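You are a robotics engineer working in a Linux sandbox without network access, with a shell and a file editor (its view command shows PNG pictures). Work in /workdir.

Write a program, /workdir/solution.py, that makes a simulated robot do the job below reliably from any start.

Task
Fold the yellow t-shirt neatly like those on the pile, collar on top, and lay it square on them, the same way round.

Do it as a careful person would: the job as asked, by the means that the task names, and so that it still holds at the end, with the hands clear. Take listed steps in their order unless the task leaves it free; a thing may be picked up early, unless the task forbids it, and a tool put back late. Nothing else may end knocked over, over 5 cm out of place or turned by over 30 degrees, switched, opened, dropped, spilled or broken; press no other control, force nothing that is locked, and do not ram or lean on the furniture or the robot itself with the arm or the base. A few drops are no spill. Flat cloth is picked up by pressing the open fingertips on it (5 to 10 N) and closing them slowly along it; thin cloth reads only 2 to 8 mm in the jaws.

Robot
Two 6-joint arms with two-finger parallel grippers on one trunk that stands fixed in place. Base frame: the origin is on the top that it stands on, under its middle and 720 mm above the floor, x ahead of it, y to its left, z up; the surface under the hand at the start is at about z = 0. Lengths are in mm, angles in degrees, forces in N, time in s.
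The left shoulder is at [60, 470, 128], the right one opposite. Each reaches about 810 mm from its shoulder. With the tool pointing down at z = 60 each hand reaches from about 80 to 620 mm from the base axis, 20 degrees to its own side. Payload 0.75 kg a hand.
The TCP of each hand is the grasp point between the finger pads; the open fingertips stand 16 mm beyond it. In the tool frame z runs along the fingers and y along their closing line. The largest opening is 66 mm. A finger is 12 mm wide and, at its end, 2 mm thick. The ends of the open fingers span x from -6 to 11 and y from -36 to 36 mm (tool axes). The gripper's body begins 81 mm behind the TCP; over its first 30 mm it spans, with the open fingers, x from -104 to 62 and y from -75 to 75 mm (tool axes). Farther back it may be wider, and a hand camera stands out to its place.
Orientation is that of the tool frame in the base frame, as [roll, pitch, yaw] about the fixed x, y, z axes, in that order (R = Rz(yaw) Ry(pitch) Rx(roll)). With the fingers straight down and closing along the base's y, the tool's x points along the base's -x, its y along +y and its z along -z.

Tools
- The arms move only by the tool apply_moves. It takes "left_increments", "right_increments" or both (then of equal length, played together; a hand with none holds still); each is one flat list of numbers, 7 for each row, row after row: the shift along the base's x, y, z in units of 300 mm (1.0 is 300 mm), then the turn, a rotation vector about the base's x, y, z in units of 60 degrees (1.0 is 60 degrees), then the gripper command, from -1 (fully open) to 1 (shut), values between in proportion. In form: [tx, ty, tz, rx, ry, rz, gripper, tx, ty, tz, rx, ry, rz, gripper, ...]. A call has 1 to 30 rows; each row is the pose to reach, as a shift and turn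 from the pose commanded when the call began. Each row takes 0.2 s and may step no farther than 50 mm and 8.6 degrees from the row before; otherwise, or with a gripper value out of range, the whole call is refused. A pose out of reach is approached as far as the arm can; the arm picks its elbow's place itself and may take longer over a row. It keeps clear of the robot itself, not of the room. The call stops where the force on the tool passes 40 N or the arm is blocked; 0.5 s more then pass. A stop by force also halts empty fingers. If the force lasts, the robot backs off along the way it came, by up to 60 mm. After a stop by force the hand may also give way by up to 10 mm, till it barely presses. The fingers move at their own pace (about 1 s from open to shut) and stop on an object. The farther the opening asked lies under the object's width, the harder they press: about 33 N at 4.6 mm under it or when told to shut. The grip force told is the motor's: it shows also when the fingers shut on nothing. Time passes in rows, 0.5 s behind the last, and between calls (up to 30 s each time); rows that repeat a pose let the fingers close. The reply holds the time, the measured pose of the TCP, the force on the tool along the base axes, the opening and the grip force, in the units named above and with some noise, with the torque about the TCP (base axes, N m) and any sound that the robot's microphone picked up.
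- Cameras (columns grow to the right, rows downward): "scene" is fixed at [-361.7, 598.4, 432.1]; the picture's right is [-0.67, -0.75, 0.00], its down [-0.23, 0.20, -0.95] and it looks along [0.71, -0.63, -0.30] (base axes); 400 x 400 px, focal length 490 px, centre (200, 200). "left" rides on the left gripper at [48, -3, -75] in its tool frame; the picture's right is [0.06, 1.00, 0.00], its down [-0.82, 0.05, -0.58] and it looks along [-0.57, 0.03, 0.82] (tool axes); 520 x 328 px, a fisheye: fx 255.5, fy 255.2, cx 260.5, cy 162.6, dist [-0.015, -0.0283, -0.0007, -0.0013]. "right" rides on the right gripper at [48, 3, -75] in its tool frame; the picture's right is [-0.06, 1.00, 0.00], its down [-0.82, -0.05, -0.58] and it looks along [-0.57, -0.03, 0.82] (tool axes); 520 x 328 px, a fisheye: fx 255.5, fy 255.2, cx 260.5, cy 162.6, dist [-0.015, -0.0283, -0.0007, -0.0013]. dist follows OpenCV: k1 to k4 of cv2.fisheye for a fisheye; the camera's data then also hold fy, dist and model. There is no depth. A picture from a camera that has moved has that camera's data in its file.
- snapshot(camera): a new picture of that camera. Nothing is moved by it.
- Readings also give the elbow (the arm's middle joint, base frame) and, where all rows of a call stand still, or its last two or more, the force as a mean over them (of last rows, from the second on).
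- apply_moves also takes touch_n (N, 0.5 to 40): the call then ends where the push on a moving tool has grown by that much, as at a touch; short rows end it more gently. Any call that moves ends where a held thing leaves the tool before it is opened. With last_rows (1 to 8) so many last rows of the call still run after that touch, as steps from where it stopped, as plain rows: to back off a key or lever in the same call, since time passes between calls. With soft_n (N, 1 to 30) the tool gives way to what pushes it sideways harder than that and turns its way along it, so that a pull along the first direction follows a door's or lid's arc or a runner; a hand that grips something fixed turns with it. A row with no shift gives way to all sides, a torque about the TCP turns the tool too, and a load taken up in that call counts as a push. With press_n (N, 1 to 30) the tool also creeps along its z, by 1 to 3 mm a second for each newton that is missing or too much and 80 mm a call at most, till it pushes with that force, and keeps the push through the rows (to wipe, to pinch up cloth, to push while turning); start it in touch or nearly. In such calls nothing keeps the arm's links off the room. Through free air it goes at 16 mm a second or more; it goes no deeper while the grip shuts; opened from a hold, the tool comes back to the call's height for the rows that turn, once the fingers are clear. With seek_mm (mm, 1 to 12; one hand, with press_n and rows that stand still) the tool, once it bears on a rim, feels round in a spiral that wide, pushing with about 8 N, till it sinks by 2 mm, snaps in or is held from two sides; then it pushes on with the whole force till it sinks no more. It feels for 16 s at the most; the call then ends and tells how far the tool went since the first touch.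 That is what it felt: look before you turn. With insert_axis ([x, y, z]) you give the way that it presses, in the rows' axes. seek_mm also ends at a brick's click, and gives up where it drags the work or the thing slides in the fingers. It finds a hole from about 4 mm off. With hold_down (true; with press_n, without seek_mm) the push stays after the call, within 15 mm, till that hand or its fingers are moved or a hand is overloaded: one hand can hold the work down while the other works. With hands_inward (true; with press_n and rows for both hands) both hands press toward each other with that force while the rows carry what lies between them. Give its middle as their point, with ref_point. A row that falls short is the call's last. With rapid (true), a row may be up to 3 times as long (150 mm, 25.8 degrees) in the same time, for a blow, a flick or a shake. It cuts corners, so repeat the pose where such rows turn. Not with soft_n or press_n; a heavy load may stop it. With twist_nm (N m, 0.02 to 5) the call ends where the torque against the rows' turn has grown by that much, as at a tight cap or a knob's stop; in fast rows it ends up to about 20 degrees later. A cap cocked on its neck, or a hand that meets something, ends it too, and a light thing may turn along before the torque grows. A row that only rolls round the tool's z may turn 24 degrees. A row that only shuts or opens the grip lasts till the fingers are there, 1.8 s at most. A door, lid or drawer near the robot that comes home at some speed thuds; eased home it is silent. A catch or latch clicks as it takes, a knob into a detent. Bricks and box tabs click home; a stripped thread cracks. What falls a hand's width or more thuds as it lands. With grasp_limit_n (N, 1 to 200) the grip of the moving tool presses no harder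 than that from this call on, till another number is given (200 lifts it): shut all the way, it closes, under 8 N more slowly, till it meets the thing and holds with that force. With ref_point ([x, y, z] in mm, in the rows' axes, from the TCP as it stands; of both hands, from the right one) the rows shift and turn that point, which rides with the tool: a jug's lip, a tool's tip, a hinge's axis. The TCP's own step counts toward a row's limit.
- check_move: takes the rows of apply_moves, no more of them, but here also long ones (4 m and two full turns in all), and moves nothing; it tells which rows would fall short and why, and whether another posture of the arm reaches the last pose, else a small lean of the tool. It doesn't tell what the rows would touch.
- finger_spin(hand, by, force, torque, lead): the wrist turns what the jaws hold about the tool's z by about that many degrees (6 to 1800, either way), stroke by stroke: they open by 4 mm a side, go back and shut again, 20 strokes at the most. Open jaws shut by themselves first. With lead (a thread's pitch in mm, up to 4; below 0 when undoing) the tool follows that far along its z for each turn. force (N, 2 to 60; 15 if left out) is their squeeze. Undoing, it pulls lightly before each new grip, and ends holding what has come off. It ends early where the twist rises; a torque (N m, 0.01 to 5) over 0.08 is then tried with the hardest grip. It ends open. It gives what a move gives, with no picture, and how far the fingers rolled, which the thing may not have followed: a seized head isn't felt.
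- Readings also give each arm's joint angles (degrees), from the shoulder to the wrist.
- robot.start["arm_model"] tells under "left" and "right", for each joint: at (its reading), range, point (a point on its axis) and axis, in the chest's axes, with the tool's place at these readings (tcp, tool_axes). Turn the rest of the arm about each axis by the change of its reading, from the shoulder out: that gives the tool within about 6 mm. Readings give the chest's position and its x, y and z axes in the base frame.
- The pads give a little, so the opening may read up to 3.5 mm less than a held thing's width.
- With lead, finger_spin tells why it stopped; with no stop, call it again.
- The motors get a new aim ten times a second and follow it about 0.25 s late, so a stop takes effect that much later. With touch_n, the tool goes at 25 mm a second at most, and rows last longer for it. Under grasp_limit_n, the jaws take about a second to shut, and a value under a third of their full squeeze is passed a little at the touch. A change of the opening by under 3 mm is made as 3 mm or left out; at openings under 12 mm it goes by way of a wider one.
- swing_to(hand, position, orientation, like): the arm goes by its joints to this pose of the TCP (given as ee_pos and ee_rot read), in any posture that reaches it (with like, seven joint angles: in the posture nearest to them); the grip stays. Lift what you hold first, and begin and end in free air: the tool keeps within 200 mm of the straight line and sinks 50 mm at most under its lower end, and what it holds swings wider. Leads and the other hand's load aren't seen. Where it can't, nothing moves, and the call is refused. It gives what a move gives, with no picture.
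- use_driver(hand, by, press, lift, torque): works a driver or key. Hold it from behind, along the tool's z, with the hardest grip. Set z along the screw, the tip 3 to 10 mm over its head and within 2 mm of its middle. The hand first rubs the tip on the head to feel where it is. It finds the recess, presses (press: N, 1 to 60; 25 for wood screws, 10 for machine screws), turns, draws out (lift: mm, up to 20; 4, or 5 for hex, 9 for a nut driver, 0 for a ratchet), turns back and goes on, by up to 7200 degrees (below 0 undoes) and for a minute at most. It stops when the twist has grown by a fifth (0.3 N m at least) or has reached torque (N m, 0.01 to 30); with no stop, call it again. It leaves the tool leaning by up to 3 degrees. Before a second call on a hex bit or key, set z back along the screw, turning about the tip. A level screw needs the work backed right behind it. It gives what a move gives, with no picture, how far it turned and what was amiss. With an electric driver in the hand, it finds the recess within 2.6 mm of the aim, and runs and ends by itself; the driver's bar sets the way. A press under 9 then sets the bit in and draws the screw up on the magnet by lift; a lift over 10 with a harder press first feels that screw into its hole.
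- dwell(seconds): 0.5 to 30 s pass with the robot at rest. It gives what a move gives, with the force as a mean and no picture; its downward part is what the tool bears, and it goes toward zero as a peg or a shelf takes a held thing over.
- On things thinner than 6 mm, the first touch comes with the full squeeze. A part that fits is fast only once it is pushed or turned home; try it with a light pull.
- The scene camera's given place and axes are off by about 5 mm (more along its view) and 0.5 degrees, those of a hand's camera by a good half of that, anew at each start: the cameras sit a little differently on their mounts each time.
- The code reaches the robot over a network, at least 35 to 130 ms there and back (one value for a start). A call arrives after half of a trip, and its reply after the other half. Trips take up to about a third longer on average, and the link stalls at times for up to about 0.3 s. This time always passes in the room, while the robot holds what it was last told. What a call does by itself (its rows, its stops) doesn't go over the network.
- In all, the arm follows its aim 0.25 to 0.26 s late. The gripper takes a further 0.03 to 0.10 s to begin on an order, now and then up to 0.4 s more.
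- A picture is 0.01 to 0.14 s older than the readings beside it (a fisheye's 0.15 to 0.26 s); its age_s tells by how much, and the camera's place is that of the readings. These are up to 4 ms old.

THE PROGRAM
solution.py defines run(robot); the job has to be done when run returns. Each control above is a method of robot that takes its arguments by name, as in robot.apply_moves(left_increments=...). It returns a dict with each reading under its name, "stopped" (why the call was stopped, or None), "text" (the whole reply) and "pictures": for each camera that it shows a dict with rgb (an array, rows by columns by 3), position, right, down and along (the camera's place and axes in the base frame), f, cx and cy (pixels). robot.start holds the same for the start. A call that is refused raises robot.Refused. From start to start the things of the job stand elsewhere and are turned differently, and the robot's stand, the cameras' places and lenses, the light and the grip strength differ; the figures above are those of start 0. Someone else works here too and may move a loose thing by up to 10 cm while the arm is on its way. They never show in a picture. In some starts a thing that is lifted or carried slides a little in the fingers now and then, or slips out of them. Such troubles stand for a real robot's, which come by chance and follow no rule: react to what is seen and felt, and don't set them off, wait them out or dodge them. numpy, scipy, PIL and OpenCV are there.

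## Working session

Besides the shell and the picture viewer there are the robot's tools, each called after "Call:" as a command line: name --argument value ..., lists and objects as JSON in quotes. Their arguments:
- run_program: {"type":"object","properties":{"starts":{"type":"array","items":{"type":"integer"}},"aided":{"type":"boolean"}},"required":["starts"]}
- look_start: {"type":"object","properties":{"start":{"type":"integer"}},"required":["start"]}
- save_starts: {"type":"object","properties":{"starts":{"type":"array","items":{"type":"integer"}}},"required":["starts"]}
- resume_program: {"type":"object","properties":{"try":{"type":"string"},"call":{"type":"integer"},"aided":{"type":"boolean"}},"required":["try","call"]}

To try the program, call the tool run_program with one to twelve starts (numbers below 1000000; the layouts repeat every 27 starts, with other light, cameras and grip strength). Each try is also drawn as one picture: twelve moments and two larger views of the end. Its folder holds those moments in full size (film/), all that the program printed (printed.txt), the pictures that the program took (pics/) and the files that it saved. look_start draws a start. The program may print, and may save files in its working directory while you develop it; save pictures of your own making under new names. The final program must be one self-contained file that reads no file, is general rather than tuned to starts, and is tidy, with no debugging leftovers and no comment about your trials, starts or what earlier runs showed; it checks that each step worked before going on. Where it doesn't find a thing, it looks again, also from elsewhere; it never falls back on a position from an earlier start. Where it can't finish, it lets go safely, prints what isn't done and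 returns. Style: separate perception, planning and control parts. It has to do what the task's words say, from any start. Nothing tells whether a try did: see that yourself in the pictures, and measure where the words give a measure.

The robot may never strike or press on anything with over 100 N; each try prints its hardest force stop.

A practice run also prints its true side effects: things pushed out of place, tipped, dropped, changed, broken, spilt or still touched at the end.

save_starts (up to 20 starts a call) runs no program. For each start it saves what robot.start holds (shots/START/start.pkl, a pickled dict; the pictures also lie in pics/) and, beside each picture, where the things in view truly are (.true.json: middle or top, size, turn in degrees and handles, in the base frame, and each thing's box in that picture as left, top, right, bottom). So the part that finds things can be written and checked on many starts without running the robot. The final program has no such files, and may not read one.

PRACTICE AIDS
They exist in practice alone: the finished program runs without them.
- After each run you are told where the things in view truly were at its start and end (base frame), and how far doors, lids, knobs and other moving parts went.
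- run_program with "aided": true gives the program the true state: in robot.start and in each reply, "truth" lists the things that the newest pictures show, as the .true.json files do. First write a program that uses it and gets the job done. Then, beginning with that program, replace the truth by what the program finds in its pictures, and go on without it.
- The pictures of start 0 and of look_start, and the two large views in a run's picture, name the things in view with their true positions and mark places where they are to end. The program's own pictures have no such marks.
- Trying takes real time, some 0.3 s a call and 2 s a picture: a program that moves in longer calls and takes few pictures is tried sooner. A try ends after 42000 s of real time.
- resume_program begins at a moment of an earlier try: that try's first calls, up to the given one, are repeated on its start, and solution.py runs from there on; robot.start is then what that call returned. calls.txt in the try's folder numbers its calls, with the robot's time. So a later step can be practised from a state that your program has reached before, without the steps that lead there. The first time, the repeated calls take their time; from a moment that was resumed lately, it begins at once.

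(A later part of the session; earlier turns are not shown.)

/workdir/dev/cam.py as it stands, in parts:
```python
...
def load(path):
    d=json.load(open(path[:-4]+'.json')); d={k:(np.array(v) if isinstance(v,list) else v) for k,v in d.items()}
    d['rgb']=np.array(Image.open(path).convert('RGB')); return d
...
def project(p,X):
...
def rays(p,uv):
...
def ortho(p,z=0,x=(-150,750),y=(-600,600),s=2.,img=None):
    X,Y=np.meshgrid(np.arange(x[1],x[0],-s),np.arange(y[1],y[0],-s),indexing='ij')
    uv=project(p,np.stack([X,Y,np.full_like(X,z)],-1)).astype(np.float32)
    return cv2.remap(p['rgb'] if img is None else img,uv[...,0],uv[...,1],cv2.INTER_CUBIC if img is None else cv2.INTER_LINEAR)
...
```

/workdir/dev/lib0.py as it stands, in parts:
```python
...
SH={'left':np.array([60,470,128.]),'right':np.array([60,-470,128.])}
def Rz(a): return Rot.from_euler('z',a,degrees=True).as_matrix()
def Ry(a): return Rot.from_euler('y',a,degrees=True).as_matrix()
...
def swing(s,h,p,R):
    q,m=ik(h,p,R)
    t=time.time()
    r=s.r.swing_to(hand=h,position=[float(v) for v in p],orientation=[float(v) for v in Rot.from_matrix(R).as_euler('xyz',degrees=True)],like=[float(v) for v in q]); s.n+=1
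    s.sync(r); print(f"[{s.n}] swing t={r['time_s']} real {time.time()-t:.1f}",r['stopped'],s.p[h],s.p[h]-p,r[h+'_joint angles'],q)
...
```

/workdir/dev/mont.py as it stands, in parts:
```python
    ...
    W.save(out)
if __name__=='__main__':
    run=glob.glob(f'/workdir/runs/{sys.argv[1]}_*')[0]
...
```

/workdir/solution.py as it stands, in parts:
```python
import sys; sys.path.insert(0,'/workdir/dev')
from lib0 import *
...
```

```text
[42] t=31.3 real 3.4  l p[359.3 186.6 252.2] err[ 1.6  3.8 -2.7] F[-0.8 -0.1  0.7] w65.9 r p[ 409.1 -168.8  258.8] err[ 0.8  1.9 -0.6] F[-5.1 -4.6 -2.8] w65.9
[45] t=33.2 real 3.7  l p[368.4 176.1 122.4] err[-1.1 -2.4  3.1] F[0.3 0.2 1.7] w65.9 r p[ 403.6 -175.2  140.5] err[ 1.7  0.7 -6.5] F[ 6.4  4.5 -0.3] w65.9
[48] t=34.5 real 2.3  l p[431.9 157.6  96. ] err[-5.5  3.6 -7. ] F[-5.   4.2 -1.6] w65.9 r p[ 469.7 -254.   174. ] err[-6.  -1.9  4.4] F[-5.2 -2.8 -1.1] w65.9
[51] t=36.1 real 2.8  l p[385.1 289.4  88.5] err[ 4.4 -3.3 -1.5] F[ 3.9 -2.6  0.2] w65.9 r p[ 415.4 -250.5  193.1] err[ 7.8  2.5 -1.3] F[5.3 2.8 0.7] w65.9
[54] t=37.6 real 3.2  l p[331.  233.7 133.4] err[-0.6  5.3 -5.1] F[ 0.7 -0.8 -3.3] w65.9 r p[ 363.3 -309.7  115.3] err[-2.9  0.2  3.9] F[ 4.1  2.8 -0.3] w65.9
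[57] t=40.0 real 3.8  l p[579.5 193.9 128.8] err[ 0.  -2.5  4.4] F[-9.3  4.2 -2.4] w65.9 r p[ 539.2 -318.6  143.8] err[-4.5  1.5 -1.8] F[-5.7 -2.2 -1.3] w65.9
[60] t=42.9 real 4.7  l p[399.8 279.5 135.6] err[ 1.5 -0.4  1.4] F[ 4.1 -2.2  0.1] w65.9 r p[ 442.9 -141.5  147.1] err[ 3.9 -2.  -7.5] F[3.3 5.  0.6] w65.9
[63] t=44.6 real 3.3  l p[390.  270.4 141.4] err[-1.4 -2.4 -1.6] F[ 2.1 -2.1 -1.4] w65.9 r p[ 425.1 -291.1  134.2] err[1.1 2.1 6.3] F[4.8 2.2 0.9] w65.9
[66] t=46.2 real 3.1  l p[439.4 238.8 189.9] err[-2.1  1.2  2.3] F[-4.4  2.4 -1.7] w65.9 r p[ 398.9 -325.9  191.3] err[-0.3 -1.3  1.9] F[4.  1.1 1.3] w65.9

start 20: the program ran to its end; ended at 48 s after 68 calls; force stops 0; side effects: none; picture: runs/012_start20/film.png
truly, at the start (base frame, mm): yellow t-shirt middle [120.0, 185.0, 22.0], its own corners (two of the hem, then the upper outer ends) [[72.0, 157.0, 3.0], [123.0, 191.0, 2.0], [159.0, 127.0, 1.0], [64.0, 295.0, 2.0]], the middle of its top edge [162.0, 224.0, 2.0], 22% lying open; folded t-shirt middle [111.0, -218.0, 31.0], turned -106.0 degrees; folded t-shirt middle [106.0, -225.0, 10.0], turned -109.0 degrees
truly, at the end (base frame, mm): yellow t-shirt middle [120.0, 185.0, 22.0], its own corners (two of the hem, then the upper outer ends) [[72.0, 157.0, 3.0], [123.0, 191.0, 2.0], [159.0, 127.0, 1.0], [64.0, 295.0, 2.0]], the middle of its top edge [162.0, 224.0, 2.0], 22% lying open; folded t-shirt middle [111.0, -218.0, 31.0], turned -106.0 degrees; folded t-shirt middle [106.0, -225.0, 10.0], turned -109.0 degrees
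t=16.3 real 4.8  l p[411.7 176.9 330.9] err[-6.7  1.9 -1.6] F[-4.   2.  -2.7] w66.0 r p[ 473.2 -158.5  268. ] err[ 0.1  4.5 -9.7] F[5.  3.6 2.7] w66.0
[23] t=18.0 real 3.3  l p[512.3 127.7 250.9] err[-1.5  0.2 -0.6] F[-6.  4. -3.] w66.0 r p[ 376.2 -130.1  310.3] err[ 0.6 -0.6 -3.4] F[ 0.1  0.1 -2.5] w66.0
[26] t=20.1 real 4.8  l p[417.6 167.7 487.4] err[12.8 -8.4 -4.3] F[-1.5  1.6 -2. ] w66.0 r p[ 392.8 -198.2  275. ] err[ 0.2 -0.3  8.2] F[3.4 2.7 1.8] w66.0
[29] t=23.1 real 5.8  l p[321.9 128.1 262.5] err[-5.3  5.3  6.2] F[ 4.5 -4.8  2.6] w66.0 r p[ 515.1 -160.2  254.2] err[-2.5 -4.6 -1. ] F[-5.2 -4.6 -2.1] w66.0
[32] t=25.2 real 4.1  l p[350.  157.4 451.6] err[ 0.5 -1.7 -6.5] F[ 0.2  0.8 -2.6] w66.0 r p[ 349.1 -191.8  263.9] err[2.4 4.3 2.5] F[2.7 2.6 2.3] w66.0
[36] t=27.7 real 4.7  l p[359.2 121.2 280. ] err[-1.8  5.9 12.9] F[0.3 0.  1.4] w66.0 r p[ 306.1 -250.7  267.3] err[-0.2 -4.3 -2.3] F[ 0.2 -0.7 -2.4] w66.0
[39] t=29.0 real 2.3  l p[405.6 177.6 303. ] err[-4.6 -2.  -6.8] F[-5.7  3.8 -3.9] w66.0 r p[ 319.1 -147.9  328.3] err[-1.5  0.4  3.3] F[-2.1 -3.4 -3.4] w66.0
[42] t=31.0 real 3.9  l p[365.  175.2 251.4] err[ 6.4  1.5 -0.3] F[ 5.7 -3.3  2.4] w66.0 r p[ 354.4 -274.4  292.1] err[2.5 7.2 0.3] F[4.2 3.2 3.1] w66.0
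[45] t=33.2 real 4.1  l p[362.1 160.6 164.5] err[-2.8  0.2  7.3] F[ 1.1 -0.6  2.2] w66.0 r p[ 362.8 -182.5  180.5] err[-0.6 -8.   5.9] F[0.3 0.4 1.2] w66.0
[48] t=34.9 real 3.8  l p[361.6 147.6 177.4] err[-1.9  2.7 -5.3] F[-3.6  4.5 -1.4] w66.0 r p[ 393.3 -151.9  116.8] err[-3.5 -2.6 -4.9] F[-3.4 -4.3 -0.2] w66.0
[51] t=36.8 real 3.2  l p[429.3 194.8  97.3] err[-1.1 -4.1  2.7] F[-1.4  1.1  0.3] w66.0 r p[ 471.7 -266.2  142.3] err[ -2.2   4.2 -12. ] F[ 0.2  0.8 -2.9] w66.0
[54] t=39.2 real 3.9  l p[470.5 143.9 124.7] err[-1.   4.5 -4.9] F[-5.2  5.4 -1.3] w66.0 r p[ 470.5 -307.4   97.1] err[1.8 4.4 5.8] F[ 5.4  1.7 -0.3] w66.0
[57] t=41.0 real 3.2  l p[367.8 262.  177.3] err[ 1.  -7.2  4.2] F[ 3.1 -2.3  0.5] w66.0 r p[ 391.4 -147.8  141.9] err[-0.2 -6.6  3.7] F[-3.6 -3.7 -0.8] w66.0
[60] t=42.5 real 3.0  l p[511.  290.8 144.8] err[-3.1  6.2 -2.9] F[-5.6  1.8 -1.7] w66.0 r p[ 436.9 -136.1  102.1] err[3.  0.8 5.9] F[0.5 0.2 2. ] w66.0
[63] t=44.9 real 3.7  l p[490.3 117.1 100.3] err[ 2.4  0.3 -2. ] F[-6.   5.6 -1.6] w66.0 r p[ 481.7 -120.    80.2] err[-4.6  1.6 -6.5] F[-7.1 -4.4 -0.6] w66.0
[66] t=47.5 real 5.4  l p[536.6 229.7  99. ] err[ 0.7 -5.2 -7.3] F[ 4.5 -3.4 -0.7] w66.0 r p[ 322.2 -304.8  187.9] err[2.  3.8 6.6] F[1.8 2.9 1.4] w66.0

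start 26: the program ran to its end; ended at 75 s after 71 calls; force stops 0; side effects: none; picture: runs/012_start26/film.png
truly, at the start (base frame, mm): yellow t-shirt middle [168.0, 104.0, 22.0], its own corners (two of the hem, then the upper outer ends) [[112.0, 101.0, 3.0], [174.0, 108.0, 2.0], [175.0, 34.0, 1.0], [170.0, 227.0, 2.0]], the middle of its top edge [223.0, 119.0, 2.0], 22% lying open; folded t-shirt middle [117.0, -207.0, 31.0], turned -61.0 degrees; folded t-shirt middle [120.0, -219.0, 10.0], turned -63.0 degrees
truly, at the end (base frame, mm): yellow t-shirt middle [168.0, 104.0, 22.0], its own corners (two of the hem, then the upper outer ends) [[112.0, 101.0, 3.0], [174.0, 108.0, 2.0], [175.0, 34.0, 1.0], [170.0, 227.0, 2.0]], the middle of its top edge [223.0, 119.0, 2.0], 22% lying open; folded t-shirt middle [117.0, -207.0, 31.0], turned -61.0 degrees; folded t-shirt middle [120.0, -219.0, 10.0], turned -63.0 degrees
t=46.6 real 5.0  l p[440.9 180.1 447.6] err[0.9 1.3 3.1] F[-4.9  4.4 -6. ] w66.1 r p[ 307.3 -129.2  477.8] err[4.  1.1 0.3] F[-3.4 -4.2 -7.3] w66.1
[26] t=48.5 real 3.8  l p[347.5 126.3 307.6] err[ 1.9 -0.4 -2. ] F[ 3.7 -4.   3.4] w66.1 r p[ 384.3 -286.9  376. ] err[-1.8  1.6 -0.1] F[3.5 1.6 3.1] w66.1
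[29] t=50.2 real 3.7  l p[388.4 151.7 256.8] err[-3.3 -0.1 -1.6] F[ 5.1 -2.1  1.6] w66.1 r p[ 360.6 -215.   389.6] err[-0.8 -3.4 -0.9] F[-2.4 -0.3 -3.6] w66.1
[32] t=53.1 real 5.7  l p[422.1 166.4 261.3] err[-4.9  1.1  2.6] F[-4.8  1.3 -2.4] w66.1 r p[ 308.2 -121.1  251.4] err[-2.8  0.4  0.7] F[-3.3 -4.8 -2.5] w66.1
[35] t=54.8 real 3.3  l p[370.4 156.9 343.5] err[4.5 1.3 0.8] F[-3.6  3.5 -3.7] w66.1 r p[ 308.9 -226.9  392.8] err[ 2.8  5.9 -5. ] F[-0.1  1.2 -2.7] w66.1
[39] t=56.5 real 3.8  l p[321.6 142.5 354.7] err[ 5.3 -3.  -1.9] F[ 5.4 -3.1  3.5] w66.1 r p[ 318.  -213.5  268.9] err[-1.8 -4.1 11.5] F[0.5 0.5 2.1] w66.1
[42] t=58.1 real 2.5  l p[318.8 200.  317.2] err[-3.6 -0.1  5.9] F[ 2.  -1.7  1.9] w66.1 r p[ 327.9 -172.9  265.5] err[-0.4 -2.7 -6.2] F[-3.8 -3.7 -3.1] w66.1
[45] t=59.2 real 1.8  l p[308.4 214.7 321.2] err[-0.4  0.7 -6.6] F[ 0.6  1.5 -2.9] w66.1 r p[ 368.5 -210.7  269. ] err[ 1.7  4.6 -1.7] F[4.3 4.5 2.8] w66.1
[48] t=61.1 real 3.1  l p[409.3 266.6 146.5] err[-3.3  1.5 10.3] F[ 0.6 -0.9  2.4] w66.1 r p[ 407.2 -176.6  173.5] err[-1.6 -3.7  6.6] F[ 0.5 -0.2  1.4] w66.1
[51] t=63.0 real 4.8  l p[469.3 193.4 167.8] err[-1.8  3.4 -7.6] F[-6.6  4.3 -1.3] w66.1 r p[ 433.8 -251.6  135.7] err[ -1.4   3.7 -10. ] F[5.9 2.5 0.1] w66.1
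[54] t=64.5 real 2.3  l p[457.6 312.9 108.1] err[ 3.1 -3.7 -3.4] F[ 5.2 -2.6  0.7] w66.1 r p[ 436.7 -302.9  163.6] err[2.2 0.9 1.7] F[5.4 3.1 1.6] w66.1
[57] t=66.8 real 4.1  l p[529.4 325.5 182.7] err[-4.2  0.3  3.5] F[-6.1  2.7 -1.7] w66.1 r p[ 515.5 -189.4  102.8] err[-5.  -7.4  0.2] F[-4.7 -5.  -0.6] w66.1
[60] t=68.4 real 3.0  l p[558.5 287.9  84.9] err[3.5 2.  4.1] F[-0.1  0.   2.3] w66.1 r p[ 483.  -304.3  148.1] err[ 4.3  7.2 -2. ] F[6.3 2.5 0.4] w66.1
[63] t=70.5 real 4.2  l p[434.2 321.2 111.4] err[ 1.4 -0.3 -4.6] F[ 3.9 -1.2 -0.6] w66.1 r p[ 481.2 -231.2  160.1] err[-1.4 -7.   3.4] F[-6.5 -3.5 -1.6] w66.1
[66] t=72.4 real 4.0  l p[440.2 256.7 184.2] err[-3.5  1.8  1.4] F[-4.6  3.3 -1.4] w66.1 r p[ 490.7 -112.9  164.2] err[2.6 1.2 3.2] F[0.5 0.4 2.4] w66.1
[69] t=74.4 real 3.7  l p[503.5 290.8  92.9] err[-0.2 -5.1 -6.1] F[ 4.4 -2.6 -1.7] w66.1 r p[ 358.  -248.6  174.3] err[ 0.7  2.2 -2. ] F[4.1 2.2 1.2] w66.1
```

```bash
cd /workdir; sed -i "s/^np.set_printoptions.*/&\nimport builtins\ndef print(*a,**k):\n    with open('log.txt','a') as f: builtins.print(*a,file=f)/" dev/lib0.py
cat > dev/ba.py <<'E'
import sys; sys.path.insert(0,'/workdir/dev')
from cam import *
import pickle,itertools
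from scipy.spatial.transform import Rotation as Rot
from scipy.optimize import least_squares
from scipy.sparse import lil_matrix
S=3.;XR=(-60,740);YR=(-600,600)
def tablemask(rgb):
    hsv=cv2.cvtColor(cv2.GaussianBlur(rgb,(0,0),1),cv2.COLOR_RGB2HSV)
    m=(hsv[...,0]>35)&(hsv[...,0]<90)&(hsv[...,1]>30)&(hsv[...,2]>70)
    return cv2.erode(m.astype(np.uint8),np.ones((7,7)))
def texture(p):
    g=np.log(p['rgb'].astype(np.float32).mean(2)+5); m=tablemask(p['rgb']).astype(np.float32)
    o=ortho(p,0,XR,YR,S/2,img=g); w=(ortho(p,0,XR,YR,S/2,img=m)>.99).astype(np.float32)
    def bl(s): return cv2.GaussianBlur(o*w,(0,0),s)/(cv2.GaussianBlur(w,(0,0),s)+1e-4)
    d=((bl(1.6)-bl(8))*w)[::2,::2]; w=w[::2,::2]
    sd=np.median(np.abs(d[w>0]))*1.5
    d=d/sd; loc=cv2.GaussianBlur(np.minimum(d*d,100),(0,0),3)
    return (d/np.sqrt(1+loc*loc/4)).astype(np.float32),w
def xy(rc): return np.stack([XR[1]-rc[...,0]*S,YR[1]-rc[...,1]*S,0*rc[...,0]],-1)
def match(a,b,search,P=16,step=16,thr=.5):
    (ta,wa),(tb,wb)=a,b; out=[]
    fa=cv2.blur(wa,(2*P+1,)*2); fb=cv2.blur(wb,(2*P+1,)*2)
    tbp=np.pad(tb,search+P)
    for r in range(P,ta.shape[0]-P,step):
        for c in range(P,ta.shape[1]-P,step):
            if fa[r,c]<.9 or fb[r,c]<.6: continue
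            n=cv2.matchTemplate(tbp[r:r+2*(search+P)+1,c:c+2*(search+P)+1],ta[r-P:r+P+1,c-P:c+P+1],cv2.TM_CCOEFF_NORMED)
            _,v,_,(j,i)=cv2.minMaxLoc(n)
            if v<thr or min(i,j)==0 or max(i,j)==2*search: continue
            di=.5*(n[i-1,j]-n[i+1,j])/(n[i-1,j]-2*v+n[i+1,j]); dj=.5*(n[i,j-1]-n[i,j+1])/(n[i,j-1]-2*v+n[i,j+1])
            out.append((r,c,r+i+di-search,c+j+dj-search,v))
    return np.array(out).reshape(-1,5)
def adj(p,x):
    q=dict(p); R=Rot.from_rotvec(x[:3],degrees=True).as_matrix()
    for k in('right','down','along'): q[k]=R@p[k]
    q['position']=p['position']+x[3:]; return q
def solve(P,sig_rot,sig_pos):
    X=np.zeros((len(P),6))
    for search,thr in((30,.5),(12,.5),(4,.45)):
        Q=[adj(p,x) for p,x in zip(P,X)]; T=[texture(q) for q in Q]
        I=[];J=[];A=[];B=[]
        for i,j in itertools.combinations(range(len(P)),2):
            m=match(T[i],T[j],search,thr=thr,step=24)
            if len(m)<4: continue
            _,inl=cv2.estimateAffine2D(m[:,:2].astype(np.float32),m[:,2:4].astype(np.float32),ransacReprojThreshold=2.)
            if inl is None or inl.sum()<5: continue
            m=m[inl[:,0]>0]
            I+=[i]*len(m);J+=[j]*len(m)
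            A.append(rays(P[i],project(Q[i],xy(m[:,:2])))); B.append(rays(P[j],project(Q[j],xy(m[:,2:4]))))
        I=np.array(I);J=np.array(J);A=np.vstack(A);B=np.vstack(B); C=np.array([p['position'] for p in P])
        def hit(X,I,A):
            d=Rot.from_rotvec(X[I,:3],degrees=True).apply(A); c=C[I]+X[I,3:]
            return c[:,:2]-d[:,:2]*(c[:,2]/d[:,2])[:,None]
        for it in range(6):
            r=hit(X,I,A)-hit(X,J,B); w=1/(1+(r**2).sum(1)/(1.5 if it>2 else 30)**2)
            Jm=np.zeros((len(I),2,len(P)*6))
            for k in range(6):
                Y=X.copy();Y[:,k]+=1e-3
                Jm[np.arange(len(I)),:,I*6+k]=(hit(Y,I,A)-hit(X,I,A))/1e-3
                Jm[np.arange(len(I)),:,J*6+k]=-(hit(Y,J,B)-hit(X,J,B))/1e-3
            Jm=(Jm*np.sqrt(w)[:,None,None]).reshape(-1,len(P)*6)/2; rr=(r*np.sqrt(w)[:,None]).ravel()/2
            pr=1/np.c_[np.repeat(sig_rot[:,None],3,1),np.repeat(sig_pos[:,None],3,1)].ravel()**2
            dx=np.linalg.solve(Jm.T@Jm+np.diag(pr),-Jm.T@rr-pr*X.ravel()); X=X+dx.reshape(-1,6)
        n=np.bincount(np.r_[I,J],minlength=len(P))
        print(search,len(I),'med res',np.median(np.linalg.norm(r,axis=1)).round(2),'unmatched',(n<20).sum())
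    return X,n
if __name__=='__main__':
    np.set_printoptions(precision=1,suppress=True,linewidth=200)
    for st in sys.argv[1:]:
        L=pickle.load(open(f'/workdir/runs/012_start{st}/log.pkl','rb'))
        L=[e for e in L if e['cam']!='scene']+[e for e in L if e['cam']=='scene'][:1]
        sc=np.array([e['cam']=='scene' for e in L])
        X,n=solve([e['pic'] for e in L],np.where(sc,.4,4),np.where(sc,4,10))
        pickle.dump((L,X,n),open(f'/workdir/dev/ba_{st}.pkl','wb'))
E
time python3 dev/ba.py 4; python3 - <<'E'
import pickle,numpy as np
from scipy.spatial.transform import Rotation as Rot
np.set_printoptions(precision=1,suppress=True,linewidth=200)
L,X,n=pickle.load(open('/workdir/dev/ba_4.pkl','rb'))
for h in('left','scene'):
  for e,x,k in zip(L,X,n):
    if e['cam']!=h: continue
    if h=='scene': print(x,k); continue
    R=Rot.from_euler('xyz',e['read'][h+'_ee_rot'],degrees=True).as_matrix(); t=np.array(e['read'][h+'_ee_pos'])
    dt=x[3:]+Rot.from_rotvec(x[:3],degrees=True).apply(t-e['pic']['position'])-(t-e['pic']['position'])
    print(k,'rot',x[:3],'tool',R.T@x[:3],'dTCP',dt,np.array(e['read'][h+'_joint angles']).round())
E
```

```text
30 12245 med res 0.64 unmatched 0
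12 14063 med res 0.55 unmatched 0
4 15165 med res 0.58 unmatched 0
693 rot [-0.9 -1.3  1.8] tool [ 0.5  1.3 -2. ] dTCP [-0.6 -7.8 -1.5] [  35.   -0.    0.   90.  -18.   64. -156.]
974 rot [-0.6 -0.7  2.6] tool [ 1.1  0.8 -2.4] dTCP [-1.2 -7.3 -3.7] [ 31.  34.   0.  14.   3. 109. 166.]
964 rot [-0.1 -0.1  2.2] tool [ 1.5  0.3 -1.6] dTCP [-2.5 -5.5 -3. ] [ 16.   8.   0.  72.  28.  68. 143.]
1150 rot [-1.7 -0.3  1.8] tool [ 0.9  0.8 -2.2] dTCP [-0.  -7.2 -6.3] [ 40. -12.   0.  57.  -6.  90. 159.]
1300 rot [-0.8  0.1  2.1] tool [ 1.3  0.3 -1.9] dTCP [ 0.5 -5.3 -4.1] [ 30. -22.   0.  76.  15.  79. 155.]
902 rot [0.5 0.5 1.6] tool [ 1.2 -0.4 -1.2] dTCP [ 0.6 -5.8 -0.6] [  4. -28.   0. 122.  46.  64. 124.]
757 rot [-0.4  0.5  2.2] tool [ 1.   0.2 -2.1] dTCP [-2.3 -3.2 -3.8] [ 38. -11.   0.  98.  27.  63. 123.]
1042 rot [-0.6  0.7  2.4] tool [ 1.1 -0.1 -2.3] dTCP [-1.2 -5.3 -8.7] [ 33.  -6.   0.  68.  26.  82. 121.]
809 rot [-0.5 -0.   2.3] tool [ 1.3  0.4 -2. ] dTCP [-1.2 -4.4 -3.8] [ 36.  -9.   0.  80.  23.  84. 133.]
1107 rot [-0.8  0.4  2.4] tool [ 1.1  0.  -2.3] dTCP [-1.3 -3.1 -5.9] [ 44.  -2.   0.  60.  18.  88. 123.]
750 rot [-1.1  0.   2. ] tool [ 1.  0. -2.] dTCP [-1.8 -3.2 -2.6] [ 51.  -2.   0.  79.   2.  70. 118.]
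567 rot [-0.5 -0.5  2.1] tool [ 1.2 -0.7 -1.8] dTCP [ 1.1 -5.  -1.5] [ 36. -20.   0. 110.  14.  67.  89.]
626 rot [-0.5 -1.   2.5] tool [ 1.  -0.7 -2.5] dTCP [-4.5 -1.5 -4.4] [41. 16.  0. 62.  2. 97. 78.]
746 rot [-0.1 -1.   2.7] tool [-0.6 -0.9 -2.6] dTCP [ 0.5 -0.5 -5.7] [ 45.  21.   0.  39.   3. 118.   7.]
273 rot [-0.  -0.9  1.9] tool [-0.5 -0.7 -1.9] dTCP [ 1.5 -1.4  0. ] [41. 17.  0. 94.  1. 69.  1.]
255 rot [ 0.1 -1.   2.7] tool [-1.  -0.2 -2.6] dTCP [ 0.8  0.1 -3.3] [ 46.  26.   0.  69.  -1.  84. -22.]
347 rot [ 0.2 -0.9  2.1] tool [-1. -0. -2.] dTCP [ 3.5 -4.  -0.2] [ 28.   7.   0.  98.  -2.  71. -39.]
352 rot [ 0.6 -1.   2.5] tool [-1.   0.7 -2.5] dTCP [-1.8 -1.1 -1.1] [ 22.  42.   0.  48.   1.  89. -69.]
571 rot [ 0.2 -1.2  2.3] tool [-1.3  0.1 -2.2] dTCP [ 3.5 -2.1 -1.9] [ 34.  20.   0.  72.  -0.  85. -49.]
647 rot [ 0.4 -1.   2.4] tool [-0.9  0.8 -2.3] dTCP [ 0.2 -4.1 -0.9] [ 17.  21.   0.  72.  -1.  80. -77.]
678 rot [ 0.2 -1.1  2.5] tool [-1.   0.7 -2.4] dTCP [ 5.7 -2.1 -2.3] [ 35.   9.   0.  86.  -0.  82. -72.]
428 rot [-0.6 -1.1  2. ] tool [-0.6  1.  -2. ] dTCP [ 1.8 -6.2  0.1] [  32.    9.    0.   92.   -8.   63. -112.]
[ 0.   0.4 -0.6 10.5 11.2 -5.6] 755
real	0m22.640s
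user	0m23.029s
sys	0m1.540s
```

```bash
cd /workdir; sed -i 's/    return X,n$/    return X,n,(I,J,A,B)/; s/X,n=solve/X,n,M=solve/; s/pickle.dump((L,X,n)/pickle.dump((L,X,n,M)/' dev/ba.py
export OMP_NUM_THREADS=1 OPENBLAS_NUM_THREADS=1; (python3 dev/ba.py 0 1 2 4 6 9 | grep '^4' & python3 dev/ba.py 11 13 17 19 20 26 | grep '^4'; wait)
cat > dev/fitm.py <<'E'
import sys; sys.path.insert(0,'/workdir/dev')
import pickle,numpy as np
from scipy.spatial.transform import Rotation as Rot
from scipy.optimize import least_squares
from lib0 import Rz,Ry,SH
np.set_printoptions(precision=1,suppress=True,linewidth=220)
def chain(h,q):
    s=-1 if h=='left' else 1
    Z=Rz(s*q[0]);A=Z@Ry(q[1]); B=A@Ry(q[3]); C=B@Rz(s*q[4]); R=C@Ry(q[5])@Rz(s*q[6])
    e=SH[h]+A@[59.5,0,300]; w=e+300*B[:,2]; t=w+199.7*R[:,2]
    ax=np.array([Z[:,2],A[:,1],B[:,1],B[:,2],C[:,1],R[:,2]]); pt=np.array([SH[h],SH[h],e,w,w,w])
    return ax,pt,t,R,e,w
def basis(h,q,cam):
    ax,pt,t,R,e,w=chain(h,q)
    tw=np.c_[ax,np.radians(np.cross(ax,cam-pt))]   # per deg
    com=[((SH[h]+e)/2,.8,2),((e+w)/2,.7,4),((w+t)/2,.9,6)]
    tq=np.array([sum(m*np.dot(np.cross(c-pt[j],[0,0,-9.81e-3]),ax[j]) for c,m,k in com if j<k) for j in range(6)])
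    cols=[*tw,*(tw[j]*tq[j] for j in (1,2,3,4)),*[np.r_[R[:,k],0,0,0] for k in range(3)],*[np.r_[0,0,0,R[:,k]] for k in range(3)],*np.eye(6)[3:], tw[3]*np.tanh(tq[3]/.05),tw[4]*np.tanh(tq[4]/.05)]
    return np.array(cols).T
if __name__=='__main__':
  for st in (0,1,2,4,6,9,11,13,17,19,20,26):
    L,X,n,(I,J,A,B)=pickle.load(open(f'/workdir/dev/ba_{st}.pkl','rb'))
    K=21
    G=np.zeros((len(L),6,2*K+6))
    for i,e in enumerate(L):
        h=e['cam']
        if h=='scene': G[i,:,-6:]=np.eye(6)
        else: k=0 if h=='left' else K; G[i,:,k:k+K]=basis(h,e['read'][h+'_joint angles'],e['pic']['position'])
    C=np.array([e['pic']['position'] for e in L])
    sel=np.random.default_rng(0).choice(len(I),4000,replace=False); I,J,A,B=I[sel],J[sel],A[sel],B[sel]
    def hit(X,I,A):
        d=Rot.from_rotvec(X[I,:3],degrees=True).apply(A); c=C[I]+X[I,3:]
        return c[:,:2]-d[:,:2]*(c[:,2]/d[:,2])[:,None]
    out=[]
    for name,sg in (('off',[3]*6+[1e-3]*4+[.3]*3+[3]*3+[1e-3]*3+[1e-3]*2),('sag',[3]*6+[.5]*4+[.3]*3+[3]*3+[1e-3]*3+[1e-3]*2),('all',[3]*6+[.5]*4+[.3]*3+[3]*3+[3]*3+[1]*2)):
        sg=np.array(sg*2+[.4]*3+[5]*3)
        def f(z): X=G@(z*sg); return np.r_[(hit(X,I,A)-hit(X,J,B)).ravel()/8,z]
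        z=least_squares(f,np.zeros(len(sg)),loss='soft_l1',max_nfev=10).x
        r=np.linalg.norm(f(z)[:-len(sg)].reshape(-1,2)*8,axis=1); out.append(f'{name} {np.median(r):.1f}/{np.percentile(r,95):.1f}')
        if name=='sag': zz=z*sg
    print(st,*out,'L',zz[:10],zz[13:16],'R',zz[K:K+10],zz[K+13:K+16],'S',zz[-6:])
E
python3 dev/fitm.py
```

```text
4 12061 med res 0.74 unmatched 0
4 10574 med res 0.61 unmatched 0
4 11541 med res 0.79 unmatched 0
4 15165 med res 0.58 unmatched 0
4 10707 med res 0.66 unmatched 0
4 13562 med res 0.61 unmatched 0
4 13876 med res 0.52 unmatched 0
4 10888 med res 0.52 unmatched 0
4 13541 med res 0.73 unmatched 1
4 10126 med res 0.68 unmatched 0
4 14535 med res 0.46 unmatched 0
4 14521 med res 0.6 unmatched 0
0 off 2.4/6.7 sag 2.2/6.0 all 2.0/5.9 L [-1.2 -1.1 -0.7  3.4 -1.  -1.   0.1  0.2  1.7  1.1] [-0.4 -0.9 -1.2] R [-0.7  0.1 -0.3  2.5 -0.2  0.8 -0.  -0.   0.1  0.2] [ 2.3  1.4 -3.1] S [ 0.3  0.2  0.3  2.2 -4.  -3. ]
1 off 1.8/5.2 sag 1.8/5.0 all 1.7/4.8 L [-0.3 -0.6 -0.6  2.   2.4 -3.3  0.1  0.3  0.7 -0.1] [1.  0.7 2.4] R [ 0.9 -0.2  0.  -1.6  1.5 -2.   0.   0.   0.3  0.1] [-3.3  3.3  2.2] S [ 0.1 -0.3  0.  -5.3 -2.1 -0.6]
2 off 1.9/4.7 sag 1.8/4.3 all 1.8/4.2 L [ 1.8 -0.4  1.3 -4.5 -0.3 -0.3  0.  -0.2  0.2  0.4] [-2.2  2.6  0.9] R [ 0.4  0.1  0.6 -1.3  0.1 -3.1  0.  -0.3  0.1  0.7] [-0.7  3.1  0.8] S [ 0.3  0.1  0.1  2.7 -8.7 -0.6]
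4 off 2.7/6.3 sag 2.3/5.6 all 2.1/5.3 L [-0.  -0.1 -1.1  0.7 -0.5 -2.2  0.   0.2  0.9  0.6] [2.4 3.6 0.7] R [-0.5 -0.2 -0.2  1.7 -0.6 -3.1  0.  -0.  -0.   0.2] [ 2.  -0.3 -2. ] S [ 0.1  0.3 -0.5  2.1  0.9  0. ]
6 off 6.0/15.3 sag 5.7/14.4 all 5.5/13.9 L [-0.2 -4.6  1.4 -0.3  2.6  5.7  0.3  0.3  3.3  1.9] [ 4.  -1.  -6.2] R [-0.7 -2.4  1.1  3.4  2.  -0.2  0.2  0.2  0.7 -0.2] [  5.5  -3.5 -12.5] S [ -0.7  -0.4   0.2 -36.2   0.6   3.8]
9 off 7.4/19.2 sag 7.2/18.8 all 7.1/18.3 L [-0.7  1.1 -1.9  3.6  0.1  1.2 -0.   0.2 -0.5  1.6] [-3.9  4.2  0.6] R [-1.  -0.2 -0.7  2.5 -0.6 -5.7  0.   0.   0.5  0.4] [ 1.4 -0.7 -1.1] S [ 0.4 -0.1  0.6 -2.9  5.8 -0. ]
11 off 4.3/13.8 sag 3.8/12.6 all 3.6/12.5 L [ 0.9 -2.9  1.1 -3.5 -0.9  2.2  0.3  0.1  1.1  1.2] [ 2.4 -0.4 -6.9] R [ 1.9 -0.3  0.2 -4.3  0.1  0.2  0.  -0.1  0.6  0.7] [ 2.7  1.5 -2.9] S [ 0.   0.1  0.2  1.  -9.7 -1.2]
13 off 2.4/7.8 sag 2.4/7.6 all 2.4/7.0 L [-0.3 -0.6 -0.4  0.1 -2.1  1.2  0.1  0.1  0.5  0.1] [ 1.   4.1 -2.3] R [-0.4  0.1  0.1  0.5 -0.5 -0.8  0.  -0.  -0.   0.2] [-0.7  2.9 -1.7] S [ 0.4  0.5 -0.2 -3.1 -1.3  0. ]
17 off 2.5/7.5 sag 2.5/6.9 all 2.4/6.4 L [ 0.5  0.1  0.   0.3  1.6 -0.5  0.  -0.   0.5  0.8] [ 0.6 -1.7 -1.5] R [ 0.1 -0.1 -0.8  1.9 -1.  -0.2 -0.   0.1  0.2  0.1] [ 1.  -2.1 -0.9] S [-0.6  0.7 -0.3 -2.3 -3.2 -2.8]
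19 off 3.8/9.7 sag 3.7/9.2 all 3.4/8.6 L [-0.  -2.   0.1  2.4  1.2  4.   0.1  0.4  1.7  0.7] [-1.8 -0.6 -2.7] R [ 0.5  0.1 -0.6 -0.5  1.   2.  -0.   0.1  0.1  0.1] [ 4.7  0.8 -6.2] S [ -0.1  -0.3   0.  -12.9   3.    1.3]
20 off 3.8/11.9 sag 3.6/10.9 all 3.5/10.1 L [-0.  -2.1  1.2  0.6  0.2  0.7  0.2 -0.1  1.4  1.8] [ 2.6  1.1 -6.3] R [ 0.   0.4 -0.4 -0.1  1.2 -0.1  0.  -0.   0.2  0.4] [-2.3 -1.9 -1.1] S [ 0.   0.1 -0.  -4.7 12.9  1. ]
26 off 3.9/10.3 sag 3.8/9.4 all 3.6/9.1 L [-0.  -0.5 -1.6 -0.5 -0.1  3.1  0.1  0.4  1.2  1.2] [ 0.6  2.6 -0. ] R [-0.7 -0.8  1.2  0.8  0.6 -4.8  0.  -0.1  0.2  0.4] [-3.1  0.3  1.7] S [-0.1  0.  -0.  -6.9 -2.5  0.5]
```

```bash
cd /workdir; python3 - <<'E'
import pickle,numpy as np
from scipy.spatial.transform import Rotation as Rot
np.set_printoptions(precision=1,suppress=True,linewidth=200)
for st,h in ((9,'left'),(9,'right'),(6,'left')):
  L,X,n,_=pickle.load(open(f'/workdir/dev/ba_{st}.pkl','rb'))
  print(st,h,X[-1])
  for e,x,k in list(zip(L,X,n)):
    if e['cam']!=h: continue
    R=Rot.from_euler('xyz',e['read'][h+'_ee_rot'],degrees=True).as_matrix(); t=np.array(e['read'][h+'_ee_pos'])
    dt=x[3:]+Rot.from_rotvec(x[:3],degrees=True).apply(t-e['pic']['position'])-(t-e['pic']['position'])
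    print(x[:3],R.T@x[:3],dt,np.array(e['read'][h+'_joint angles'])[[0,1,3,4,5,6]].round().astype(int))
E
```

```text
9 left [ 0.4 -0.1  0.5  5.6  2.2 -5.5]
[ 3.9 -3.3 -1.6] [ 2.6 -1.1  4.6] [ 8.2  6.  -6.1] [ 58 -22 101 -22  65 167]
[ 4.9 -3.2 -2.1] [ 3.4 -3.1  4.1] [-7.6 -0.9 -6.7] [ 22  -2  90  16  73 132]
[ 3.9 -1.5 -0.8] [ 2.7 -2.   2.6] [ -3.7   2.1 -16.9] [ 24  17  42  14  91 156]
[ 2.8 -2.5 -0. ] [ 2.5 -1.7  2.3] [  2.2   2.8 -11.1] [ 43   8  51   4  84 150]
[ 2.8 -2.7  0.2] [ 2.2 -1.8  2.5] [  3.1   2.3 -13.5] [ 40 -14  70  18  80 147]
[ 3.5 -2.1 -2.3] [ 0.9 -2.   4.2] [-10.4  -6.5  -3.7] [ 17   6  79  26  64 121]
[ 3.  -2.7 -1.3] [ 2.3 -1.   3.4] [  9.2   2.  -13.5] [ 38 -12  80   7  77 156]
[ 3.6 -1.5  0.7] [ 2.8 -2.   1.9] [  3.5   1.9 -16.9] [ 17 -18  65  23  92 152]
[ 2.8 -1.7  0. ] [ 1.2 -2.7  1.3] [-6.6  4.7  3.5] [ 19  15  68  19  77 103]
[ 5.1 -1.8 -2.7] [ 0.8 -3.2  5. ] [  1.4  -1.3 -15.8] [ 18  -1  83  24  64 127]
[ 1.6 -1.9  0.3] [ 0.6 -2.2  1. ] [12.5  5.4 -8.3] [ 44 -12  85   8  76 100]
[ 3.3 -2.4 -1. ] [-1.5 -3.   2.7] [  5.3   2.8 -12.8] [ 33 -12  86  26  79  77]
[ 1.5 -2.5  0.1] [-1.1 -2.7 -0. ] [ 5.2  2.7 -6.5] [ 38   2  70   3 107  48]
[ 3.4 -1.6 -0.6] [-3.6 -1.2  0.6] [ 2.6 -2.5 -0.6] [26  0 85  0 95 19]
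[ 3.6 -1.5 -2.8] [-3.7  0.3  2.9] [ 4.   1.1 -2.7] [20 14 90  1 74 -6]
[ 3.5 -1.2 -3.4] [-3.5 -0.8  3.4] [ 4.   4.5 -3.4] [25 22 84  0 73 18]
[ 3.4 -0.5 -1.3] [-1.8  2.8  1.5] [ 1.8 -3.4 -3.4] [ 19  23  85  -2  67 -47]
[ 3.6 -1.4 -1.9] [-1.5  3.3  2.3] [10.6 -1.4 -6.1] [ 28   1 107  -6  65 -61]
[ 3.6 -2.2 -2.3] [0.3 3.9 2.8] [ 1.   4.3 -3.6] [ 36  14 100   1  60 -91]
[ 3.6 -1.  -3.1] [1.3 2.8 3.8] [  2.7 -10.6 -14. ] [ 32   2 105  -1  61 -96]
[ 3.5 -0.7 -1.9] [1.5 1.4 3.5] [-9.5 -4.8 -6.2] [  27   14   88  -11   48 -115]
[ 3.2 -3.7 -2.6] [1.6 3.6 3.9] [ 6.3  3.1 -3.3] [  40   14   96    5   53 -124]
9 right [ 0.4 -0.1  0.5  5.6  2.2 -5.5]
[ 0.5 -2.2  6. ] [ 1.2  2.1 -5.9] [-0.2  5.5 -2.6] [ 45   6  40   6 104 154]
[-0.1 -2.4  4.1] [ 1.4  1.3 -4.3] [-4.   6.7 10.2] [ 33   8  80  14  52 167]
[ 1.6 -1.8  2.4] [ 0.2  2.5 -2.3] [2.1 6.5 2. ] [ 45 -10  94  12  55 142]
[-1.7  0.8  4.4] [ 2.5 -0.1 -4.1] [-1.5  7.5 -3.6] [  61   -6   74  -33   79 -161]
[ 0.8 -0.7  6. ] [ 1.6  2.2 -5.4] [-3.1  7.1 -0.3] [ 42  17  48  -3  93 155]
[ 1.2 -3.2  3.3] [ 0.3  2.  -4.2] [1.5 4.7 0.3] [ 28  14  38  33  92 138]
[ 2.6 -3.4  3.6] [ 0.1  3.  -4.7] [0.2 4.4 3.4] [ 32   6  49  35  91 133]
[ 1.4 -2.8  3.8] [ 1.9  2.3 -3.9] [ 0.1 10.1  6.3] [ 23 -18 105  19  63 164]
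[ 2.3 -1.2  3.8] [ 0.5  3.2 -3.3] [-2.9  5.4  0.6] [ 32   5  71   9  80 132]
[ 2.3 -2.4  4.4] [ 0.   2.9 -4.7] [ 0.   5.9 -0.5] [ 29   7  51  22 100 128]
[ 1.2 -2.5  2.7] [-1.   2.2 -3. ] [0.6 6.5 6.2] [18 -4 93 30 62 90]
[2.7 0.9 5.7] [-2.   2.3 -5.6] [-1.   7.2 -1.2] [ 48  24  34   2 119  75]
[2.7 1.4 4.4] [-3.  -0.  -4.4] [-3.   7.4  0.4] [ 52  15  63   1 101  24]
[2.6 1.5 4.5] [-2.8 -1.  -4.6] [-2.7  6.2 -1.2] [ 54  15  62   1 104   4]
[2.6 0.9 3.7] [-2.7  1.  -3.6] [-2.9  8.6 -0.2] [ 41   9 103  -2  67  43]
[3.  0.2 3. ] [-2.6 -1.6 -3. ] [-3.5  9.4 -3.7] [29  7 92  2 81 -7]
[2.5 1.1 3.5] [-1.9 -2.2 -3.4] [-0.4  5.7  2.1] [ 54  17  93   0  67 -22]
[2.5 1.  5. ] [-1.2 -2.7 -4.8] [-5.3  6.8 -0.2] [ 38  50  31  -2  96 -47]
[-0.3  1.4  1.6] [-0.8 -1.1 -1.6] [-1.   5.1 -0.4] [ 28  11 110 -41  36 -53]
[-0.1  0.5  3.2] [ 0.3 -1.2 -3. ] [ 2.1  4.5 -0.9] [ 28   3 114 -23  44 -71]
[ 2.  -0.3  3.4] [ 2.  -1.3 -3.2] [-0.2  7.3 -0.9] [  28    5  104   -2   63 -114]
[0.2 0.9 3.3] [ 0.1 -1.9 -2.8] [-3.9  2.5  0.7] [ 29  19  95 -15  44 -88]
6 left [-0.5 -0.2  0.2  9.1 -7.5 -9.2]
[ 6.  -1.5 -5.8] [-0.4 -3.7  7.6] [-2.1 11.1 -9. ] [ 41  -1  72   7  70 163]
[ 5.4  0.5 -3.1] [ 0.6 -3.4  5.3] [ 0.9  6.3 -2.9] [  61  -11   98  -22   68 -169]
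[ 4.6  0.9 -4.9] [-0.7 -2.8  6.1] [-5.8  6.9 -5.9] [ 44  18  48  -9  90 158]
[ 2.3  1.9 -5.9] [-1.6 -2.7  5.8] [-2.2  9.4 -1.2] [ 44  33  32   2 110 152]
[ 4.4 -1.5 -5.4] [-1.  -2.8  6.5] [-8.6  4.8 -8.9] [ 26   7  56  21  80 150]
[ 3.5  0.1 -6. ] [-1.4 -2.2  6.5] [-15.4   0.1  -1.5] [ 21  22  47  11  82 152]
[ 3.3  0.7 -3.7] [-1.7 -2.1  4.2] [-5.5  5.6 -4.5] [ 28  17  57   7  79 126]
[ 4.9 -1.8 -6.3] [-2.9 -2.1  7.4] [-2.5 -2.2 -3.8] [ 22 -18 110  33  50 111]
[ 4.3  0.3 -6.2] [-1.7 -2.4  6.9] [-12.3   4.3  -6.9] [ 28  14  59   6  72 152]
[ 2.6 -0.5 -5. ] [-2.6  0.4  5. ] [-3.4 -0.3 -1.8] [ 13 -21 110  29  68  66]
[ 2.8  0.7 -6.1] [-2.6  0.   6.3] [-9.7 13.2 -4.8] [ 36   2  80   3  75 104]
[ 2.1 -0.6 -6.1] [-2.4  0.2  6. ] [-9.   6.2 -3.8] [27  1 83 18 79 76]
[ 1.4  1.5 -5.8] [-0.8  2.1  5.8] [-5.4 12.2 -1.1] [ 45  26  44   2 110  25]
[ 1.5  1.5 -5.9] [-0.5  2.1  5.9] [-1.2 12.3 -0.2] [ 53  12  59   0 109  19]
[ 1.7  2.  -6.9] [-1.1  2.4  6.9] [-13.8  10.2   9.8] [40 41 46  0 92 24]
[ 1.9  1.7 -4.9] [-0.1  2.7  4.9] [ 5.2 11.6  4.1] [51 21 84  2 73  7]
[ 1.3  2.3 -5.9] [1.7 2.2 5.9] [-10.9   2.4  -1.7] [ 29  21  69   0  88 -34]
[ 1.3  3.9 -5. ] [3.5 1.1 5.4] [-10.5  -0.9  -0. ] [ 21  16  77  -7  77 -54]
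[ 1.3  2.3 -5.6] [2.4 1.1 5.6] [5.6 7.2 7.1] [ 27   3 109   0  66 -65]
[ 3.6  2.5 -4.8] [ 3.6 -0.6  5.3] [-3.6 10.2 -4.2] [ 36   3  95  -6  65 -96]
[ 4.9  1.4 -4.2] [3.4 0.1 5.7] [ 8.  15.4  3.6] [ 59   7 106 -23  51 -73]
[ 2.   2.2 -5.9] [ 2.6 -1.2  5.9] [-11.5  -2.7   1.4] [  24   43   46    0   90 -132]
```

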